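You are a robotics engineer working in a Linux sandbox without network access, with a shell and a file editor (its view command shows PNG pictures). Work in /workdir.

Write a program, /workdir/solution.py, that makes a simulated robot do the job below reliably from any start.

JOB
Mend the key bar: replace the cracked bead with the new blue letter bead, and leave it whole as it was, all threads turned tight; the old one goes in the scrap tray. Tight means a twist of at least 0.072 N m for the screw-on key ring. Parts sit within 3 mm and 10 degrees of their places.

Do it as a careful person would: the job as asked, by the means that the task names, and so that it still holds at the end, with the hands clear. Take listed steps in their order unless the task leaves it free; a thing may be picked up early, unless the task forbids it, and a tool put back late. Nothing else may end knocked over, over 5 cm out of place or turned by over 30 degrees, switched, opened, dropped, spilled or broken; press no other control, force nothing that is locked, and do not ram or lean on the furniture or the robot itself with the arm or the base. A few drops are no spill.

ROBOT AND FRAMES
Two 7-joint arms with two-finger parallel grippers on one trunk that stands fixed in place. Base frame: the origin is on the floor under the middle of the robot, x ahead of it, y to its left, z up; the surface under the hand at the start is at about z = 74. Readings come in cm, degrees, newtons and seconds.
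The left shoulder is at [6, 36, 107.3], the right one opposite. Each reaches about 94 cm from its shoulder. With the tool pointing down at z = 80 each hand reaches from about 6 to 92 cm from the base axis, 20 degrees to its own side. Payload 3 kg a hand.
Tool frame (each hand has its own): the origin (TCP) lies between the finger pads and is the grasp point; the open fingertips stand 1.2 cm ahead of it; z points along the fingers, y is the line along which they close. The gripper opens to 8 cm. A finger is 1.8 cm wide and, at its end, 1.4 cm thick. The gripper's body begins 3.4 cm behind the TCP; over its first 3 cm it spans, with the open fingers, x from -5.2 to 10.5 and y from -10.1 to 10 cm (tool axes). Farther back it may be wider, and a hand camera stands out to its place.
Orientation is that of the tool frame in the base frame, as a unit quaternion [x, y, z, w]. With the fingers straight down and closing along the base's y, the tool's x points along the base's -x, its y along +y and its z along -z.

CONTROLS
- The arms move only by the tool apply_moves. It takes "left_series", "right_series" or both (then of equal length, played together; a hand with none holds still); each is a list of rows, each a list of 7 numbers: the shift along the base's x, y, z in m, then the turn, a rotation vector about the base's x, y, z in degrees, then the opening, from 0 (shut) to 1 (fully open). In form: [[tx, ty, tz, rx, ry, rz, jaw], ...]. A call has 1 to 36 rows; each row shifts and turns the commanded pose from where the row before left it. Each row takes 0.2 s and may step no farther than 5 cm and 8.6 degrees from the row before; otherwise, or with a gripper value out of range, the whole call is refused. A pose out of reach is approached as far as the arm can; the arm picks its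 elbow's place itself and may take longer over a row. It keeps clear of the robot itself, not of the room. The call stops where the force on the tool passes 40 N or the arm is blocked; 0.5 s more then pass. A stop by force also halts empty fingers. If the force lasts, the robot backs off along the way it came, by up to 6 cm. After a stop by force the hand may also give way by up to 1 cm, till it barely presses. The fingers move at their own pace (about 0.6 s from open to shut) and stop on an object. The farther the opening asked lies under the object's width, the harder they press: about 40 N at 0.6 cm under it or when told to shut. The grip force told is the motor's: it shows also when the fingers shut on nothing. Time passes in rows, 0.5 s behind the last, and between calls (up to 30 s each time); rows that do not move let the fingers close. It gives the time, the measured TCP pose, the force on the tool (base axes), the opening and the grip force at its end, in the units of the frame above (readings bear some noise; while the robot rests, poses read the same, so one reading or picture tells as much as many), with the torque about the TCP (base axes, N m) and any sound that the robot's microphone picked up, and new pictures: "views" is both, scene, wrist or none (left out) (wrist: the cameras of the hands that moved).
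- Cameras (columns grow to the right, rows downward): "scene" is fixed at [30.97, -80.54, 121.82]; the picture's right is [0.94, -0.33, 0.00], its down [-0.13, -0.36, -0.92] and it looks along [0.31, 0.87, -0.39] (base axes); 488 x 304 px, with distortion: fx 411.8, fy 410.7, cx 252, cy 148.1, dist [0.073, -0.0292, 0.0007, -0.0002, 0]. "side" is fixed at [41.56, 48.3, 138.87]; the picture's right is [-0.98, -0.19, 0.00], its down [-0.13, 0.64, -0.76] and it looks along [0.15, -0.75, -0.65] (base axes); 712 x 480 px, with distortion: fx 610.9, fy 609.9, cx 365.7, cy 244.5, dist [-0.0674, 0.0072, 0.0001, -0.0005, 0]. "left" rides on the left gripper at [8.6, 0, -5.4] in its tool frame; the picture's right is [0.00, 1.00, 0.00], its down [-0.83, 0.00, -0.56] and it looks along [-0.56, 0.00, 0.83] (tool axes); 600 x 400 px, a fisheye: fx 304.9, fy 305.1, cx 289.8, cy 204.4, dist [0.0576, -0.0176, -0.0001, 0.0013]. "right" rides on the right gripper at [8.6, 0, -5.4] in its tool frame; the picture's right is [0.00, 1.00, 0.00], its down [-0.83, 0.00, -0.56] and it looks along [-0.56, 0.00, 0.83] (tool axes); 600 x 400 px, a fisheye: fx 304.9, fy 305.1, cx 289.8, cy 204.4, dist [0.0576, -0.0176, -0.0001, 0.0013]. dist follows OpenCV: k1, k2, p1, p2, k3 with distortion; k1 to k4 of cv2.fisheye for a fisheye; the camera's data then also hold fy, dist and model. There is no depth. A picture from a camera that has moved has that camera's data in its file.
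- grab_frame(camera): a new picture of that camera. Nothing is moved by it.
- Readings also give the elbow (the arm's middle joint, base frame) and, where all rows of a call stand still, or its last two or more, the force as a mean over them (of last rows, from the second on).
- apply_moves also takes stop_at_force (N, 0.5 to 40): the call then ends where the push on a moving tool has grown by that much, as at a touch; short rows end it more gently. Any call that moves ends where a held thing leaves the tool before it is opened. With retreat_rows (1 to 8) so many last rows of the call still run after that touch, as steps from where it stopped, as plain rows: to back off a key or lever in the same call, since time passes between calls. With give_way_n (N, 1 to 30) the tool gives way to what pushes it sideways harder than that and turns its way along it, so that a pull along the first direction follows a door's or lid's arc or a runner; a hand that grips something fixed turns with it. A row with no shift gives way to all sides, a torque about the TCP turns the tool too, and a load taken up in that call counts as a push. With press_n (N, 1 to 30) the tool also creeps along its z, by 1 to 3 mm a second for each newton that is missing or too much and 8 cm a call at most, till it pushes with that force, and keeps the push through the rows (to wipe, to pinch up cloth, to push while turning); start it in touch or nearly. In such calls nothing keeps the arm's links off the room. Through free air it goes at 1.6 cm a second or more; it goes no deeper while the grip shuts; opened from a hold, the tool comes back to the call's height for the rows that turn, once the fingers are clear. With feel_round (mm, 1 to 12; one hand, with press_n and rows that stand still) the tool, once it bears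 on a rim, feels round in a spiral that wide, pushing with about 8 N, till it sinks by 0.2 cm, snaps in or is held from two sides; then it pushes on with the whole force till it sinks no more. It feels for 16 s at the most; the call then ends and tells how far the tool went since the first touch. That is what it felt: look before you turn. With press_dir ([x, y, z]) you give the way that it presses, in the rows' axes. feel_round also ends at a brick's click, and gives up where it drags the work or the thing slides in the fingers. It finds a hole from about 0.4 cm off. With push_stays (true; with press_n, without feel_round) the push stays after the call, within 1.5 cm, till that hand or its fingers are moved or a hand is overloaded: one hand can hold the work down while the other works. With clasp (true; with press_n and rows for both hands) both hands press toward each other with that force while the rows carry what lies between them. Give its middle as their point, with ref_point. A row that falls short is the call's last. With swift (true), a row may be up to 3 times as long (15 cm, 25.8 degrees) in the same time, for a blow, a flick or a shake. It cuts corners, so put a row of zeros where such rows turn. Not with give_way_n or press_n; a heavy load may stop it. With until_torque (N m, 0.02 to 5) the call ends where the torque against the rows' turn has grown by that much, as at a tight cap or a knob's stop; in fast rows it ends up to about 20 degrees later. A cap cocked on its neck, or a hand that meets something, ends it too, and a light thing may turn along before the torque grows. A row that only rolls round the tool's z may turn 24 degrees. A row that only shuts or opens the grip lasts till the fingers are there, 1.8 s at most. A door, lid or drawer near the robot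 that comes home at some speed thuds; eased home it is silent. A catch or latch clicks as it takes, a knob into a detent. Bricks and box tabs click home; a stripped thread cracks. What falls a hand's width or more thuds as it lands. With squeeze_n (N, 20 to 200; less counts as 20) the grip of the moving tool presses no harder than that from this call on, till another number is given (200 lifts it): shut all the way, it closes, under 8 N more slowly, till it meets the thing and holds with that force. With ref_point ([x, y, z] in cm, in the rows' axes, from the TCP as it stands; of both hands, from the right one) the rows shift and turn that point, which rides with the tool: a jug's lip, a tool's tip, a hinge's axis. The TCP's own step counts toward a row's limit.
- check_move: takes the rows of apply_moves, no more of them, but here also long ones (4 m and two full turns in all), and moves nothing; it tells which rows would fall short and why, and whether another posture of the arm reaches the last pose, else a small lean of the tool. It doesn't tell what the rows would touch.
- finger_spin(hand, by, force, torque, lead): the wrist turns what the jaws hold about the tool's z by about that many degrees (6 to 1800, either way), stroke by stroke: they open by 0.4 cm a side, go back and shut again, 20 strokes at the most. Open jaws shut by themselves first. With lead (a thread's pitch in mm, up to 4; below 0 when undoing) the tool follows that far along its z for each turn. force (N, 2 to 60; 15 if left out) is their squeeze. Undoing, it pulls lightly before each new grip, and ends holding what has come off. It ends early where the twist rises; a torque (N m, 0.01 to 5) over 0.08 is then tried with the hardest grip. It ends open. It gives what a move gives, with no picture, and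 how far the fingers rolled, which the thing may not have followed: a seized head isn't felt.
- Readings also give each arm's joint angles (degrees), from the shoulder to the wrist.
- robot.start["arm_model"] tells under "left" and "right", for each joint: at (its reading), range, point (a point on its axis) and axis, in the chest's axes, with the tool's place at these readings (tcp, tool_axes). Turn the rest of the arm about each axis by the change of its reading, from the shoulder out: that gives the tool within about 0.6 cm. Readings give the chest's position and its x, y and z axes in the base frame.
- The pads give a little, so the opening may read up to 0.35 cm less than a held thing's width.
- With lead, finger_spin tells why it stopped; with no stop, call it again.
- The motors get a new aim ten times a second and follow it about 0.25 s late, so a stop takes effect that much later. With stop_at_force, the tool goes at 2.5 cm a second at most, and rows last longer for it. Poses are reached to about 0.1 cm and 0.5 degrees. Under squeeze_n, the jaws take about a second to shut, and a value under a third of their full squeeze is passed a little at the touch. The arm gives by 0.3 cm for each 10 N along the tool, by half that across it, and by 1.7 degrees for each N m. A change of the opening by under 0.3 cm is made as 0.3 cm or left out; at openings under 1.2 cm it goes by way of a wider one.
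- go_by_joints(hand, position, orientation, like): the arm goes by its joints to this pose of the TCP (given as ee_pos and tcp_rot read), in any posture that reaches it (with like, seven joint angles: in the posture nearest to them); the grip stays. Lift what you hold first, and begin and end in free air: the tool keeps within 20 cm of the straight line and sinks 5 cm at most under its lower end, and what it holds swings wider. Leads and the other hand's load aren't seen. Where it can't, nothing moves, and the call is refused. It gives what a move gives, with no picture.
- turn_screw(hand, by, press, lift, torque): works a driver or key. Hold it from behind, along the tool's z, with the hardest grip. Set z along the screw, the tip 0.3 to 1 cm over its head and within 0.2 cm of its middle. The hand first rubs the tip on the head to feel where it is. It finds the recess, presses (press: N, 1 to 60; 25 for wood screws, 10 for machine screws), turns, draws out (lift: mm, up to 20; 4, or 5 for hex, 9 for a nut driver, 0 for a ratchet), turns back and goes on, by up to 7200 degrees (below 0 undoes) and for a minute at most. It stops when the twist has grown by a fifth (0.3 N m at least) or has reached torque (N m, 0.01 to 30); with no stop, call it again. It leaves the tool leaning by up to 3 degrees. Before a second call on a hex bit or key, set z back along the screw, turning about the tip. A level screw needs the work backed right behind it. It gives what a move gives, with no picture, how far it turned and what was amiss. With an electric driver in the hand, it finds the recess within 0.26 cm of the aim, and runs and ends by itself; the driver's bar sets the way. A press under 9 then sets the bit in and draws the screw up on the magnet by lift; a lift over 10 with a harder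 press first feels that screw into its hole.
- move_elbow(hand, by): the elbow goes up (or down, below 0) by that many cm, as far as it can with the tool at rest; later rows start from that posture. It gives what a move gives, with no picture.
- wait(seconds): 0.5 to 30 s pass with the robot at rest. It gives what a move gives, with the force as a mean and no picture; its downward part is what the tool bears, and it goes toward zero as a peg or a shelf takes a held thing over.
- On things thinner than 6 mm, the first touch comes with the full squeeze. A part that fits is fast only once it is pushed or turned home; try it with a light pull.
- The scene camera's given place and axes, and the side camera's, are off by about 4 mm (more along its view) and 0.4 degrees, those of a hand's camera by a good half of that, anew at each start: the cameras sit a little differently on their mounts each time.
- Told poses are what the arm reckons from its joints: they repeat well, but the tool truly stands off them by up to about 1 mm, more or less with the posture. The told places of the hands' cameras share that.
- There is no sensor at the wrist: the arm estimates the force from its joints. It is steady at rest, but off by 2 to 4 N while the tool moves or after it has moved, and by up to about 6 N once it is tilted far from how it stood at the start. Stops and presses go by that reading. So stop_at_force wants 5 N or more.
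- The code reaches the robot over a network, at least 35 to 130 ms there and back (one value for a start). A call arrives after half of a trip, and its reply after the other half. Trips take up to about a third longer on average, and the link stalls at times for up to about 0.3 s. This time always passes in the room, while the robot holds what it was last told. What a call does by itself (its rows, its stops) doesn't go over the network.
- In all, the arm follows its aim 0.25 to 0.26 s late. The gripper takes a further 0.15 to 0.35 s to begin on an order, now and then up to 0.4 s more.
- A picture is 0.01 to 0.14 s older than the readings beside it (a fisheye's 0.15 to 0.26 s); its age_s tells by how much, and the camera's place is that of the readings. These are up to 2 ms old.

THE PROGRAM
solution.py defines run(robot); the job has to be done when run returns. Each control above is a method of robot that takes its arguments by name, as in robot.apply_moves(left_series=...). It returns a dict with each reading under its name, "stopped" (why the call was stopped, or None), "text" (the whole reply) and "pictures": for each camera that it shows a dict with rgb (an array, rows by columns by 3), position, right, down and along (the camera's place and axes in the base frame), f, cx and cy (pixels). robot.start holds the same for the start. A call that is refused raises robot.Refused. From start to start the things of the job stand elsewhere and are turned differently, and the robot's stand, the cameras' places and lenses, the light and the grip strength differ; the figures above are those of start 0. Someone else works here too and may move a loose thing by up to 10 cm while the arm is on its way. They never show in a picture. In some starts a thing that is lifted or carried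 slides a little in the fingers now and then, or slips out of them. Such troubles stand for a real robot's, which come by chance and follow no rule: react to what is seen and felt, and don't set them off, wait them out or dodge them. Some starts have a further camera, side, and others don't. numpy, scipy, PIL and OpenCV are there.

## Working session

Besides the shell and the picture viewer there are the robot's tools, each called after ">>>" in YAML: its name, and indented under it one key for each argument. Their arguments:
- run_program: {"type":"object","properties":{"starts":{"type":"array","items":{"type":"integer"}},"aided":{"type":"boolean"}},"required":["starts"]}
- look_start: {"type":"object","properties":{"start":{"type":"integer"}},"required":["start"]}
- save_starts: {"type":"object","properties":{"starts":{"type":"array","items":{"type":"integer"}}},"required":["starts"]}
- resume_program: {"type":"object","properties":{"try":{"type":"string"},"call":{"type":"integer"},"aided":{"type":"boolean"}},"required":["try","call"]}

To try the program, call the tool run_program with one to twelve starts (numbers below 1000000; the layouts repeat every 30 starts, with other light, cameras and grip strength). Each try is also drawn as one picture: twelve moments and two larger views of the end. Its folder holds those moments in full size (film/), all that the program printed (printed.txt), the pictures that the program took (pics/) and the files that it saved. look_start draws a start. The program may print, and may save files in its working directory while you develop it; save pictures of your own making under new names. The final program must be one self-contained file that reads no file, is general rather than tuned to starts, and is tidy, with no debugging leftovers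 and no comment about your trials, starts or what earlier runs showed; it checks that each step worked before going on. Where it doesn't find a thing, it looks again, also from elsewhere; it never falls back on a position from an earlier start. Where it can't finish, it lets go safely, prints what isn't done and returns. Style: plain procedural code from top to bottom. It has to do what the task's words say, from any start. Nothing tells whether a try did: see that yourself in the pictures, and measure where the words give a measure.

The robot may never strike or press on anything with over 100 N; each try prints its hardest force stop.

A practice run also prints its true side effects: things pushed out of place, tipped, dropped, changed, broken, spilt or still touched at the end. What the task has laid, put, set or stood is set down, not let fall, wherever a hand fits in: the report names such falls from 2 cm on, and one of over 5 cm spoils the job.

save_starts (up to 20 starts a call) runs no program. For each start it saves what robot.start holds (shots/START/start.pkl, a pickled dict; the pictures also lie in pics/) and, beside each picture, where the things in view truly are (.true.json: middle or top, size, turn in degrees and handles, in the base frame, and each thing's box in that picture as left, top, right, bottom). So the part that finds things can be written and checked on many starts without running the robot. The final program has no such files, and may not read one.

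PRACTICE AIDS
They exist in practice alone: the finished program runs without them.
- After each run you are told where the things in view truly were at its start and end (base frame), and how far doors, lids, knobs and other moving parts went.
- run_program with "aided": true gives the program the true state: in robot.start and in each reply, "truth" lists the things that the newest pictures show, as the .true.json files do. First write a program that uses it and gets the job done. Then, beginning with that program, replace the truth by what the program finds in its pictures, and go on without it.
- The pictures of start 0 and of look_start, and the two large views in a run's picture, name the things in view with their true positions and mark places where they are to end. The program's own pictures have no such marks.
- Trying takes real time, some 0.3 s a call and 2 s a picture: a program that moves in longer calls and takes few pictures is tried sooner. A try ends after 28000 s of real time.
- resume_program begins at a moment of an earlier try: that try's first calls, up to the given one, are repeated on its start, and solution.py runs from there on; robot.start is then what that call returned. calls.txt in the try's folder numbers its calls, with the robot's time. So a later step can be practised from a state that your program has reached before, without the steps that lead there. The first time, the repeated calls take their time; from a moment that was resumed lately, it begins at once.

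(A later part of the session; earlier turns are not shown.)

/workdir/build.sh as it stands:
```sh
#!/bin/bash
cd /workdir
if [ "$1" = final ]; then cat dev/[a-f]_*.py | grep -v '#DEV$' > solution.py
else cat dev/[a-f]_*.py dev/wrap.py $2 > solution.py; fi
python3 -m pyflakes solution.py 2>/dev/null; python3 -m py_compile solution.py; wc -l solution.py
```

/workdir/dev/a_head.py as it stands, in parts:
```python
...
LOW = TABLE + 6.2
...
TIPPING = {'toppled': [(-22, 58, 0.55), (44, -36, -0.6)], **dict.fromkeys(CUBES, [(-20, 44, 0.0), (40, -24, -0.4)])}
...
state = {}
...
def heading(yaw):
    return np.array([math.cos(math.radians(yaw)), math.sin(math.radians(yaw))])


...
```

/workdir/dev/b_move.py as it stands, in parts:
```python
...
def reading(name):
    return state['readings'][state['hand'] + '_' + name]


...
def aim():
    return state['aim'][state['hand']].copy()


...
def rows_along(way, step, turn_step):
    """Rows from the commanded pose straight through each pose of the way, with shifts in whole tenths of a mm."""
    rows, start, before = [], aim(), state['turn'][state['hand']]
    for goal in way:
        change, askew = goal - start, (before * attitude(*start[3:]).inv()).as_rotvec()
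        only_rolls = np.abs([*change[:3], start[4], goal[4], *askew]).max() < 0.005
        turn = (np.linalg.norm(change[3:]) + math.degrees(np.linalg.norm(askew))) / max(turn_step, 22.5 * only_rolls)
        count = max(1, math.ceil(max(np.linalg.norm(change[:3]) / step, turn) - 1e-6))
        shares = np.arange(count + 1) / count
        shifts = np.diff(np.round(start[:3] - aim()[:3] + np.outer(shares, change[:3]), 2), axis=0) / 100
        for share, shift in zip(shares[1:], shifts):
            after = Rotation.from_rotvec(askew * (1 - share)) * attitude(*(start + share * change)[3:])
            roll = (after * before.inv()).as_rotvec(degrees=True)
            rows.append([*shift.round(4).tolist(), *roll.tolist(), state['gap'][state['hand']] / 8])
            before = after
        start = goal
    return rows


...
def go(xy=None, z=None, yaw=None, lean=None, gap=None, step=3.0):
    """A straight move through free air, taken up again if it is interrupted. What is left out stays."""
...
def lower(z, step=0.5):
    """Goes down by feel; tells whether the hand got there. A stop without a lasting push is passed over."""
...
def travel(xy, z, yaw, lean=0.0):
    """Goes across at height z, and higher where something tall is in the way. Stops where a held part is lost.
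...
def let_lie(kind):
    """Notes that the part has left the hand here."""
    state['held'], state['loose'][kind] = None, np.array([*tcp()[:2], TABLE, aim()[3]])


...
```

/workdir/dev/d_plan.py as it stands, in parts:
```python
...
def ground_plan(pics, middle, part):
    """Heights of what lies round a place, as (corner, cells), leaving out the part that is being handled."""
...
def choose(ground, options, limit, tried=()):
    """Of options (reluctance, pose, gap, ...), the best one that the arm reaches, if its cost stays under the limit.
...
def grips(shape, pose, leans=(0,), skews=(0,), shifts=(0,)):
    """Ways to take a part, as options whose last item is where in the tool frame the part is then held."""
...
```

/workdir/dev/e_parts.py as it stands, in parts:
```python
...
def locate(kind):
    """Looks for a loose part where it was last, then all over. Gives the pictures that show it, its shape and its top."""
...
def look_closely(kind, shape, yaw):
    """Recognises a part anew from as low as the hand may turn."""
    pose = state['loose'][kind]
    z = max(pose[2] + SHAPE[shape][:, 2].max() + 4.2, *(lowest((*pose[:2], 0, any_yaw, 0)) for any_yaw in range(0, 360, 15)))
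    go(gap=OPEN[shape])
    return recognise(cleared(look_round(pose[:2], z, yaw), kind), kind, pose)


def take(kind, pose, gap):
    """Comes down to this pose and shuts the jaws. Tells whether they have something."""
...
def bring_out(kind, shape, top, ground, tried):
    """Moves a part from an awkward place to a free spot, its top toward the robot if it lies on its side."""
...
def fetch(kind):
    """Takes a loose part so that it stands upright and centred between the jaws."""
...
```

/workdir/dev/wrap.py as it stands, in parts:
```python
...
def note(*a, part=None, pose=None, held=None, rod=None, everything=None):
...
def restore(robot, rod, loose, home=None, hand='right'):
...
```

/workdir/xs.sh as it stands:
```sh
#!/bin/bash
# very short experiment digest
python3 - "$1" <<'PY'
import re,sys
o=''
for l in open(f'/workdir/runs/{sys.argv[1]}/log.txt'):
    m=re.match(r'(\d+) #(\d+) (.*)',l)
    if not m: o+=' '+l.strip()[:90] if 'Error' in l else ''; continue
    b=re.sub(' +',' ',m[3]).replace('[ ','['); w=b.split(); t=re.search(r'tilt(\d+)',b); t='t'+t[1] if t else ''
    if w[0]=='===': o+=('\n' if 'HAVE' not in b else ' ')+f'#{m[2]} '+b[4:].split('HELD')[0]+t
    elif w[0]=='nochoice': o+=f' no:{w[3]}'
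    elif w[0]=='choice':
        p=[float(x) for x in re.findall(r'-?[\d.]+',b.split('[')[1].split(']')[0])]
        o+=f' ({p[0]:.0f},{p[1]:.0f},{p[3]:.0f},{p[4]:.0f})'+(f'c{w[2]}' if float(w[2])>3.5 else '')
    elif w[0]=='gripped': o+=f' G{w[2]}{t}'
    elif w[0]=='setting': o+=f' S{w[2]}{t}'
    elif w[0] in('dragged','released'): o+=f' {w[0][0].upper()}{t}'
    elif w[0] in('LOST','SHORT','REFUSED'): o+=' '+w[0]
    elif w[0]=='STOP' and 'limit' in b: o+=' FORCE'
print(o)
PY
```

```bash
cd /workdir && ./xs.sh 034_start16
```

```text
 (56,5,-23,-22) G0.32t71
#31 [] t71 (56,5,-19,0) (57,4,157,-22) G1.39t76 (56,-2,187,58) S2.93t99 LOST (55,-4,-37,-22)c4.5 G0.75t93 (54,-2,233,58) S0.78t14 Rt98 no:7.1 (51,-1,208,0) G2.45t99 (58,11,180,0) FORCE S0.43t81 (58,12,-9,-22)c4.2 G2.47t99 (58,11,141,58) LOST S3.8t98 no:999 (62,21,90,-10)c3.8 G0.32t140 (58,11,230,-10) LOST S4.95t98 no:999 (62,20,90,0) G2.47t98 (58,11,205,0) S2.2t90 (57,13,23,-22) G2.47t99 (58,11,143,58) S0.09t20 Dt99 Rt99 (58,7,77,-22) G2.47t99 (58,11,137,58) S-0.08t90 LOST no:39.9 no:15.8 REFUSED
```

```bash
cd /workdir && sed -i "s|state\['gap'\]\[state\['hand'\]\] / 8\])|min(state['gap'][state['hand']] / 8, 1)])|" dev/b_move.py && grep -n "/ 8" dev/b_move.py; grep -n "setting ring" runs/023_start10/log.txt | cut -c1-60; cat > dev/x_top.py <<'EOF'
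def DEVRUN(robot):
    restore(robot, (63.5,-6.5), dict(ring=(56.45,4)))
    for n in range(16):
        pics, shape, top = locate('ring')
        ground = ground_plan(pics, state['loose']['ring'], 'ring')
        shape, top = look_closely('ring', shape, 90)
        if shape != 'toppled':
            fetch('ring'); travel((55, 5), LOW, 100, 45); lower(75.6); go(gap=5); let_lie('ring'); continue
        part = state['loose']['ring']
        c = choose(ground, [o for f, l, sh in TIPPING['toppled'] for o in grips(shape, part, (f,), shifts=(sh,)) if np.sign(f - l) * heading(o[1][3]) @ top[:2] > .9], 20)
        if c is None: bring_out('ring', shape, top, ground, []); continue
        take('ring', c[0], c[1]); G = []
        if reading('finger_gap') > 2:
            for k in range(3):
                go(gap=3.4); go(gap=0); G.append(reading('finger_gap'))
                if G[-1] < 2: break
            else:
                go(z=aim()[2] + 1.0); G.append('up')
                for k in range(6):
                    state['readings'].update(robot.wait(seconds=3)); G.append(reading('finger_gap'))
                    if G[-1] < 2: break
        note('=== HAVE', G, held='ring'); note('===')
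        lower(c[0][2], .2); go(gap=4.2); let_lie('ring')
EOF
./build.sh dev dev/x_top.py
```

```text
99:            rows.append([*shift.round(4).tolist(), *roll.tolist(), min(state['gap'][state['hand']] / 8, 1)])
19:150 #125 setting ring -0.03 [-0.5, 0.6, 2.0]  HELD [-0.08
1422 solution.py
```

>>> resume_program:
  try: "023_start10"
  call: 128
  aided: true

```text
start 10: the program ran to its end; ended at 1231 s after 645 calls; force stops 0; side effects: none; picture: runs/035_start10/film.png
truly, at the start (base frame, cm): flower bead middle [63.5, -6.5, 77.6], turned -90.0 degrees; letter bead middle [63.5, -6.5, 78.8], turned -90.0 degrees; letter bead middle [63.5, -6.5, 80.2], turned -90.0 degrees; letter bead middle [63.5, -6.5, 81.6], turned -90.0 degrees; letter bead middle [58.5, -12.2, 74.7], turned -167.0 degrees; letter bead middle [63.5, -6.5, 84.4], turned -90.0 degrees; star bead middle [63.6, -6.5, 85.5], turned -90.0 degrees; screw-on key ring middle [63.5, -6.6, 88.0], turned -90.0 degrees; cracked bead middle [63.5, -6.5, 83.0], turned -90.0 degrees; scrap tray top [61.5, 13.5, 74.4], turned -90.0 degrees; spare bead middle [60.5, -28.8, 75.6], turned -86.0 degrees; capsule cup middle [50.5, -44.0, 75.3], turned -90.0 degrees; capsule cup middle [60.0, -44.0, 75.3], turned -90.0 degrees; felt bead board middle [60.5, -26.5, 74.5], turned -90.0 degrees; spare bead middle [60.5, -19.6, 75.6], turned -89.0 degrees; scrap tray middle [61.5, 13.5, 75.1], turned -90.0 degrees
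truly, at the end (base frame, cm): bead bar middle [63.5, -6.5, 81.0], turned -87.0 degrees; flower bead middle [63.5, -6.5, 77.6], turned -86.0 degrees; letter bead middle [63.5, -6.5, 78.8], turned -86.0 degrees; letter bead middle [63.5, -6.5, 80.2], turned -86.0 degrees; letter bead middle [63.5, -6.5, 81.6], turned -86.0 degrees; letter bead middle [58.5, -12.2, 74.7], turned -167.0 degrees; letter bead middle [63.5, -6.5, 84.4], turned -86.0 degrees; star bead middle [63.6, -6.5, 85.5], turned -86.0 degrees; screw-on key ring middle [52.4, 6.2, 74.6], turned -173.0 degrees; cracked bead middle [63.5, -6.5, 83.0], turned -86.0 degrees; scrap tray top [61.5, 13.5, 74.4], turned -90.0 degrees; scrap tray middle [61.5, 13.5, 75.1], turned -90.0 degrees; spare bead middle [60.5, -19.6, 75.6], turned -89.0 degrees; felt bead board middle [60.5, -26.5, 74.5], turned -90.0 degrees; spare bead middle [60.5, -28.8, 75.6], turned -86.0 degrees; leaflet middle [89.5, -18.0, 87.3], turned -89.0 degrees
```

```bash
cd /workdir && ./xs.sh 035_start10; grep -E "fit (ring|toppled)" runs/035_start10/log.txt | awk '{print $4, $0}' | sed -E 's/ [0-9]+ #[0-9]+ fit \w+ \[[^]]*\]//; s/ERR.*tilt/t/' | sed 's/ring /r/; s/toppled /T/; s/  */ /g' | paste -sd' ' | cut -c1-900
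```

```text
 (56,4,172,0) G1.42t0 (53,7,109,44) G2.42t97 #80 HAVE [2.43, 2.44, 2.44, 'up', 2.44, 2.43, 2.43, 2.43, 2.43, 2.43] t98
#80  (53,7,109,44) G2.44t97 #129 HAVE [2.46, 2.46, 2.46, 'up', 2.46, 2.46, 2.44, 2.44, 2.44, 2.44] t98
#129  (53,7,110,44) G2.38t97 #166 HAVE [2.46, 2.41, 2.42, 'up', 2.42, 2.42, 2.42, 2.42, 2.42, 2.42] t98
#166  (53,7,108,44) G2.44t97 #216 HAVE [2.46, 2.44, 2.46, 'up', 2.46, 2.46, 2.46, 2.46, 2.44, 2.44] t98
#216  (53,7,109,44) G2.44t97 #255 HAVE [2.46, 2.44, 2.44, 'up', 2.44, 2.44, 2.44, 2.44, 2.44, 2.44] t98
#255  (53,7,110,44) G2.42t97 #290 HAVE [2.43, 2.43, 2.43, 'up', 2.43, 2.43, 2.43, 2.43, 2.43, 2.43] t98
#290  (53,7,108,44) G2.41t97 #325 HAVE [2.42, 2.43, 2.43, 'up', 2.43, 2.43, 2.43, 2.43, 2.43, 2.43] t98
#325  (53,7,107,44) G2.44t98 #379 HAVE [2.44, 2.44, 2.44, 'up', 2.44, 2.44, 2.44, 2.44, 2.44, 2.44] t98
#379  (53,7,105,44) G2.46t98 #416 HAVE [2.41, 2.42, 2.42, 'up', 2.42, 2.42, 2.42, 2.42, 2.42, 2.42] t98
#416  (53,7,102,44) G2.41t97 #451 HAVE [2.46, 2.42, 2.43, 'up', 2.43, 2.43, 2.43, 2.43, 2.42, 2.42] t98
#451  (53,7,101,44) G2.43t97 #486 HAVE [2.43, 2.43, 2.44, 'up', 2.44, 2.44, 2.43, 2.43, 2.43, 2.43] t98
#486  (53,7,102,44) G2.39t96 #521 HAVE [2.41, 2.43, 2.43, 'up', 2.43, 2.42, 2.42, 2.42, 2.42, 2.42] t98
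#521  (52,7,100,44) G2.46t97 #556 HAVE [2.46, 2.46, 2.46, 'up', 2.46, 2.46, 2.46, 2.46, 2.46, 2.46] t98
#556  (52,7,102,44) G2.42t97 #606 HAVE [2.43, 2.43, 2.43, 'up', 2.43, 2.43, 2.43, 2.43, 2.43, 2.43] t98
#606  (52,7,102,44) G2.41t97 #641 HAVE [2.46, 2.41, 2.43, 'up', 2.42, 2.42, 2.42, 2.42, 2.42, 2.42] t98
#641 
r1.1 t0 T11.5 t0 r0.6 t0 T9.5 t0 r0.8 t0 T10.9 t0 r1.1 t0 T9.7 t0 r2.4 t98 T7.2 t98 r4.2 t98 T0.9 t98 r5.6 t98 T2.2 t98 r3.0 t98 T7.1 t98 r4.2 t98 T5.2 t98 r5.6 t98 T1.7 t98 r4.7 t98 T0.7 t98 r5.9 t98 T2.1 t98 r2.8 t98 T6.2 t98 r2.2 t98 T1.0 t98 r6.3 t98 T2.0 t98 r4.7 t98 T0.8 t98 r5.6 t98 T2.1 t98 r4.1 t98 T0.8 t98 r5.8 t98 T2.0 t98 r4.4 t98 T0.8 t98 r6.1 t98 T1.9 t98 r3.7 t98 T3.7 t98 r4.1 t98 T0.8 t98 r6.7 t98 T2.0 t98 r3.4 t98 T0.8 t98 r6.6 t98 T2.1 t98 r4.6 t98 T0.8 t98 r6.5 t98 T1.9 t98 r4.7 t98 T0.8 t98 r6.5 t98 T2.0 t98 r4.8 t98 T0.7 t98 r6.5 t98 T2.0 t98 r4.8 t98 T0.7 t98 r7.9 t98 T2.0 t98 r3.1 t98 T6.1 t98 r4.7 t98 T0.8 t98 r6.4 t98 T2.0 t98 r3.4 t98 T0.8 t98 r7.5 t98 T1.9 t98
```

```bash
cd /workdir; ls; cat build.sh; wc -l dev/*.py; cat dev/a_head.py dev/b_move.py
```

```text
__pycache__
build.sh
dev
dig.py
lg.sh
mont.py
old
pics
runs
shots
solution.py
start0
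summ.py
v
xd.sh
xs.sh
#!/bin/bash
cd /workdir
if [ "$1" = final ]; then cat dev/[a-f]_*.py | grep -v '#DEV$' > solution.py
else cat dev/[a-f]_*.py dev/wrap.py $2 > solution.py; fi
python3 -m pyflakes solution.py 2>/dev/null; python3 -m py_compile solution.py; wc -l solution.py
   114 dev/a_head.py
   230 dev/b_move.py
   326 dev/c_see.py
     6 dev/cam.py
    99 dev/d_plan.py
    19 dev/e1.py
    15 dev/e2.py
    29 dev/e3.py
    23 dev/e4.py
    15 dev/e5.py
    19 dev/e6.py
   133 dev/e7.py
    14 dev/e8.py
   231 dev/e_parts.py
   326 dev/f_job.py
    21 dev/handv.py
    52 dev/lib0.py
    45 dev/lib1.py
    17 dev/off.py
    35 dev/t1.py
    17 dev/t2.py
    27 dev/t3.py
    13 dev/t4.py
    11 dev/t5.py
    24 dev/t6.py
     2 dev/t7.py
    47 dev/t8.py
    16 dev/t9.py
    23 dev/tp.py
  1158 dev/v1_dev.py
    10 dev/view.py
    79 dev/vis.py
    73 dev/wrap.py
    16 dev/x_a.py
    10 dev/x_hand.py
    23 dev/x_reach.py
     5 dev/x_sq.py
    23 dev/x_top.py
  3346 total
"""Mend the key bar: swap its cracked bead for the new blue one.

Lengths are in cm, angles in degrees, all in the base frame. A part's pose is
(x, y, height of its underside, yaw). A hand's pose is (x, y, z, yaw, lean):
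at yaw 0 its camera is on the robot's side, and a positive lean tips the
fingers toward the camera's side, which lifts the camera.
"""
import itertools
import math
import re
import time

import cv2
import numpy as np
from scipy.ndimage import maximum_filter1d
from scipy.optimize import least_squares
from scipy.spatial.transform import Rotation

TABLE = 74.0
BOARD = TABLE + 0.9
TRAY_FLOOR = TABLE + 0.4
TRAY_RIM = TABLE + 2.2
TRAY_HALF = np.array([5.0, 4.0])
STAND = [((5.5, 1.15), TABLE + 0.6), ((3.5, 3.0), TABLE + 1.2), ((2.0, 2.0), TABLE + 2.7)]
ROD_TOP = TABLE + 12.7
THREAD_START = TABLE + 12.35
SEAT = {'cracked': TABLE + 8.3, 'new': TABLE + 8.3, 'red': TABLE + 9.7, 'star': TABLE + 11.1, 'ring': TABLE + 12.0}
LOW = TABLE + 6.2
OVER_ROD = ROD_TOP + 2.9
OVER_RING = ROD_TOP + 6.0
HIGH = TABLE + 36.0
SURVEY = [(50, -26), (66, -26), (66, 0), (50, 0)]
REST = {'left': (42, 36), 'right': (42, -36)}

# For each part: hue, spread of hue and least saturation with the table taken as grey, the turn that
# leaves it looking the same, its width in the jaws, the TCP's height over its underside and the opening for it.
NAME = {'ring': 'key ring', 'star': 'star bead', 'red': 'red bead', 'cracked': 'cracked bead', 'new': 'new bead'}
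CUBES = ('cracked', 'new', 'red')
COLOUR = {'ring': (42, 17, 0.3), 'toppled': (42, 17, 0.3), 'star': (341, 22, 0.28), 'star over red': (335, 20, 0.32),
          'red': (357, 20, 0.42), 'cracked': (208, 20, 0.43), 'new': (208, 20, 0.43)}
PERIOD = {'ring': 180, 'toppled': 360, 'star': 72, **dict.fromkeys(CUBES, 90)}
WIDTH = {'ring': 1.41, 'star': 2.26, **dict.fromkeys(CUBES, 1.35)}
GRIP_HEIGHT = {'ring': 1.62, 'toppled': 1.31, 'star': 1.36, **dict.fromkeys(CUBES, 1.45)}
OPEN = {'ring': 3.7, 'toppled': 4.2, 'star': 3.7, **dict.fromkeys(CUBES, 3.0)}
STAR_OFF_CENTRE = 0.12
HOOP_MIDDLE = 2.57
PITCH = 0.07
TIGHT = 0.11
TIGHTENING_TURN = 26
SOCKET_PLAY = 4
SEARCH = [(0, 0), (0.14, 0), (-0.14, 0), (0, 0.13), (0, -0.13), (0.28, 0), (-0.28, 0)]

# Ways to stand up what lies on its side: the lean to take it, the lean to put it down, its place along the pads.
TIPPING = {'toppled': [(-22, 58, 0.55), (44, -36, -0.6)], **dict.fromkeys(CUBES, [(-20, 44, 0.0), (40, -24, -0.4)])}

# Middle of a finger pad as the hand camera sees it with the jaws wide open, in the tool frame.
PAD = np.array([0.333, 4.382, 0.155])
UP = np.array([0.0, 0.0, 1.0])
SHORT = 'out of reach'

state = {}


def circle(count, radius, first=0.0):
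    angles = np.radians(first + np.arange(count) * 360 / count)
    return radius * np.stack([np.cos(angles), np.sin(angles)], axis=1)


def prism(outline, low, high):
    return np.array([[x, y, z] for x, y in outline for z in (low, high)])


def block(xs, ys, zs):
    return np.stack(np.meshgrid(xs, ys, zs), axis=-1).reshape(-1, 3)


# Points whose hull is each part's shape ('toppled' is the ring on its side), and the directions to compare outlines in.
CUBE = np.vstack([block((-1, 1), (-1, 1), (-1, 1)) * (0.57 + 0.13 * axis) for axis in np.eye(3)]) + 0.7 * UP
HOOP = np.array([[(1.17 + a) * c, b, HOOP_MIDDLE + (1.17 + a) * s] for c, s in circle(28, 1) for a, b in circle(8, 0.19)])
RING = np.vstack([prism(circle(20, 0.71), 0, 1.38), HOOP])
SHAPE = {'ring': RING, 'toppled': Rotation.from_euler('zy', [90, 99], degrees=True).apply(RING - HOOP_MIDDLE * UP) + 0.51 * UP,
         'star': prism(circle(5, 1.29, -90), 0.17, 0.65), **dict.fromkeys(CUBES, CUBE)}
COMPASS = circle(24, 1)

# Points on the hand behind its fingers, in the tool frame: body, box, camera and neck; and points round the wrist joint.
BODY = np.vstack([block(np.linspace(-2.3, 2.3, 5), np.linspace(-10.1, 10.1, 21), [-3.4, -4.7]),
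                  block([-3.3, 3.3], np.linspace(-10.1, 10.1, 21), [-5.8, -7.3, -8.8, -10.3]),
                  block([-5.3, -4.0], [-1.5, 0, 1.5], [-4.4, -6.0, -7.5, -9.0]),
                  [(x, y, z) for x, z in ((9.6, -4.5), (11, -6.7), (7.5, -6), (6, -7), (4.5, -8), (9.5, -9)) for y in (-1.5, 0, 1.5)],
                  prism(circle(20, 4.8), -11.5, -14), prism(circle(20, 5.6), -16.5, -19), prism(circle(20, 5.6), -22, -25)])
WRIST = np.vstack([prism(circle(12, 6.5), 0, -2.5), prism(circle(8, 4.0), -5.0, -6.0)])


def heading(yaw):
    return np.array([math.cos(math.radians(yaw)), math.sin(math.radians(yaw))])


def yaw_of(way):
    return math.degrees(math.atan2(way[1], way[0]))


def nearest(yaw, period, wanted):
    return yaw + period * round((wanted - yaw) / period)


def apart(a, b):
    return float(np.linalg.norm(np.asarray(a)[:2] - np.asarray(b)[:2]))


def beyond(places, middle, yaw, half):
    """How far these places lie outside a rectangle; below 0 inside it."""
    return (np.abs((places[..., :2] - middle[:2]) @ np.array([heading(yaw), heading(yaw + 90)]).T) - half).max(axis=-1)


# ---------------------------------------------------------------- the arm and the room

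def reading(name):
    return state['readings'][state['hand'] + '_' + name]


def tcp():
    return np.array(reading('ee_pos'), float)


def aim():
    return state['aim'][state['hand']].copy()


def attitude(yaw, lean):
    return Rotation.from_euler('ZY', [yaw, lean + 180], degrees=True)


def shoulder():
    return state['shoulder'][state['hand']]


def bearing(xy):
    return yaw_of(np.asarray(xy)[:2] - shoulder()[:2])


def easy_yaw():
    return 90 if state['hand'] == 'right' else -90


def middle_yaw(xy):
    """The yaw in the middle of the hand's range over this place."""
    return bearing(xy) + easy_yaw() / 2


def wrist(pose):
    axis = attitude(*pose[3:]).apply(UP)
    neck = np.asarray(pose[:3]) - 20.7 * axis
    inward = np.cross(np.cross(axis, shoulder() - neck), axis)
    return neck + 8.8 * inward / np.linalg.norm(inward)


def within_reach(pose):
    """Whether the arm's lengths and its last joint allow this pose."""
    low, high = state['roll_range'][state['hand']]
    return (low + 12 < (bearing(pose) - pose[3]) * np.sign(easy_yaw()) < high - 12
            and np.linalg.norm(wrist(pose) - shoulder()) < 71.8)


def finger_points(pose, gap):
    across = gap / 2 + np.linspace(0.2, 1.4, 4)
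    return pose[:3] + attitude(*pose[3:]).apply(block(np.linspace(-0.9, 0.9, 5), [*across, *-across], [1.2, 0, -1.7]))


def body_points(pose):
    return np.vstack([pose[:3] + attitude(*pose[3:]).apply(BODY), wrist(pose) + WRIST])


def before_card(xy):
    foot, behind = state['card']
    return (foot - np.asarray(xy)[..., :2]) @ behind


def tall_things(places, margin):
    """The height of the bar and of the sloping card over these places, both grown by the margin."""
    bar = np.where(np.linalg.norm(places[..., :2] - state['rod'], axis=-1) < 1.3 + margin, ROD_TOP + margin, TABLE)
    return np.maximum(bar, TABLE + np.minimum((margin + 0.3 - before_card(places)) * 2.7, 27))


def lowest(pose):
    """The least height at which the hand, placed and turned like this, passes safely over everything."""
    points = np.vstack([finger_points(pose, 2.0), body_points(pose)])
    return pose[2] + np.max(np.maximum(tall_things(points, 1.6), LOW - 1.2) - points[:, 2])


# ---------------------------------------------------------------- moving

def take_aim_from_readings():
    """Notes the measured pose as the commanded one, as the robot does after a stop."""
    turn = Rotation.from_quat(reading('tcp_rot'))
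    yaw, lean, _ = (turn * attitude(0, 0).inv()).as_euler('ZYX', degrees=True)
    state['aim'][state['hand']] = np.array([*tcp(), nearest(yaw, 360, middle_yaw(tcp())), lean])
    state['turn'][state['hand']] = turn


def rows_along(way, step, turn_step):
    """Rows from the commanded pose straight through each pose of the way, with shifts in whole tenths of a mm."""
    rows, start, before = [], aim(), state['turn'][state['hand']]
    for goal in way:
        change, askew = goal - start, (before * attitude(*start[3:]).inv()).as_rotvec()
        only_rolls = np.abs([*change[:3], start[4], goal[4], *askew]).max() < 0.005
        turn = (np.linalg.norm(change[3:]) + math.degrees(np.linalg.norm(askew))) / max(turn_step, 22.5 * only_rolls)
        count = max(1, math.ceil(max(np.linalg.norm(change[:3]) / step, turn) - 1e-6))
        shares = np.arange(count + 1) / count
        shifts = np.diff(np.round(start[:3] - aim()[:3] + np.outer(shares, change[:3]), 2), axis=0) / 100
        for share, shift in zip(shares[1:], shifts):
            after = Rotation.from_rotvec(askew * (1 - share)) * attitude(*(start + share * change)[3:])
            roll = (after * before.inv()).as_rotvec(degrees=True)
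            rows.append([*shift.round(4).tolist(), *roll.tolist(), min(state['gap'][state['hand']] / 8, 1)])
            before = after
        start = goal
    return rows


def follow(way, step=3.0, guard=None):
    """Moves the hand through these poses. Gives the reason for a stop, or None."""
    hand, rows = state['hand'], rows_along(way, step, 8.0)
    options = {'stop_at_force': guard} if guard else {}
    for first in range(0, len(rows), 36):
        reply = state['robot'].apply_moves(**{hand + '_series': rows[first:first + 36]}, **options)
        state['readings'].update(reply)
        stop = reply['stopped'] or (SHORT if SHORT in reply['text'] else None)
        if stop:
            if 'as far along' in stop:
                state['aim'][hand][2] = tcp()[2]
            else:
                take_aim_from_readings()
            if 'left the tool' in stop:
                state['readings'].update(state['robot'].wait(seconds=0.6))
            return stop
    state['aim'][hand], state['turn'][hand] = way[-1], attitude(*way[-1][3:])
    return None


def go(xy=None, z=None, yaw=None, lean=None, gap=None, step=3.0):
    """A straight move through free air, taken up again if it is interrupted. What is left out stays."""
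    goal = aim()
    for index, value in ((slice(0, 2), xy), (2, z), (3, yaw), (4, lean)):
        if value is not None:
            goal[index] = value
    if gap is not None:
        state['gap'][state['hand']] = float(gap)
    if all(follow([goal], step) not in (None, SHORT) for _ in range(3)):
        raise RuntimeError('the arm is blocked')


def lower(z, step=0.5):
    """Goes down by feel; tells whether the hand got there. A stop without a lasting push is passed over."""
    for _ in range(3):
        stop = follow([aim() + np.eye(5)[2] * (z - aim()[2])], step, guard=7)
        if not stop or 'left the tool' in stop:
            return not stop
        touched = tcp()[2]
        if touched < z + 0.08:
            return True
        follow([aim() - np.eye(5)[2] * min(0.4, touched - z)], 0.07, guard=7)
        if tcp()[2] > touched - 0.12:
            return False
    return False


def rise():
    if aim()[2] < OVER_RING - 0.05:
        go(z=OVER_RING)


def drawn_in(xy):
    return shoulder()[:2] + min(apart(xy, shoulder()), 72) * heading(bearing(xy))


def travel(xy, z, yaw, lean=0.0):
    """Goes across at height z, and higher where something tall is in the way. Stops where a held part is lost.

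    At the edge of its reach the hand does its turning upright and farther in. Tells whether it arrived."""
    held, stop = state['held'], None
    for _ in range(3):
        corners = np.array([[*aim()[:2], z, *aim()[3:]], [*xy, z, yaw, lean]])
        if stop == SHORT or not all(within_reach(pose) for pose in np.linspace(*corners, 12)):
            corners = np.array([corners[0], *[[*drawn_in(pose), z, pose[3], 0] for pose in corners], corners[1]])
        way = np.vstack([np.linspace(a, b, 2 + int(max(apart(a, b) / 2.2, np.linalg.norm((b - a)[3:]) / 7.9)))
                         for a, b in zip(corners, corners[1:])])
        way[:, 2] = maximum_filter1d([max(z, lowest(pose)) for pose in way], 3)
        stop = follow(way)
        if not stop or held and not carries(held):
            break
    return not stop


def settle(xy):
    """Brings the measured TCP onto xy, ending with a downward step like the descent that follows."""
    for _ in range(3):
        error = np.asarray(xy) - tcp()[:2]
        if np.linalg.norm(error) < 0.04:
            return
        z = aim()[2]
        go(xy=aim()[:2] + error, z=z + 0.15)
        go(z=z)


def holds(kind):
    """Whether the jaws stand at this part's proper width."""
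    return abs(reading('finger_gap') - WIDTH[kind]) < 0.2


def let_lie(kind):
    """Notes that the part has left the hand here."""
    state['held'], state['loose'][kind] = None, np.array([*tcp()[:2], TABLE, aim()[3]])


def carries(kind):
    """Whether the part is still in the jaws, in any way."""
    if state['held'] == kind and reading('finger_gap') < 0.15:
        note('LOST', kind, tcp(), held=kind)  #DEV
        let_lie(kind)
    return state['held'] == kind


def arm_agrees(pose):
    """Whether the robot itself says that it can come down to this pose."""
    rows = rows_along([pose + (0, 0, 6, 0, 0), pose], 10.0, 30.0)
    short = re.search(r'fall short: row ([\d, ]+)', state['robot'].check_move(**{state['hand'] + '_series': rows})['text'])
    return not short or int(short[1].split(',')[-1]) < len(rows) - 1


def rest():
    rise()
    if aim()[2] < HIGH - 8:
        go(xy=drawn_in(aim()) - 4 * heading(bearing(aim())), z=HIGH - 8)
    go(xy=REST[state['hand']], z=HIGH, yaw=0, lean=0, gap=8.0, step=4.0)


def use(hand):
    """Sends the working hand away and goes on with the other."""
    if hand != state['hand']:
        rest()
        state['hand'] = hand
        if hand not in state['lens']:
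            survey(SURVEY[:1:-1])
```

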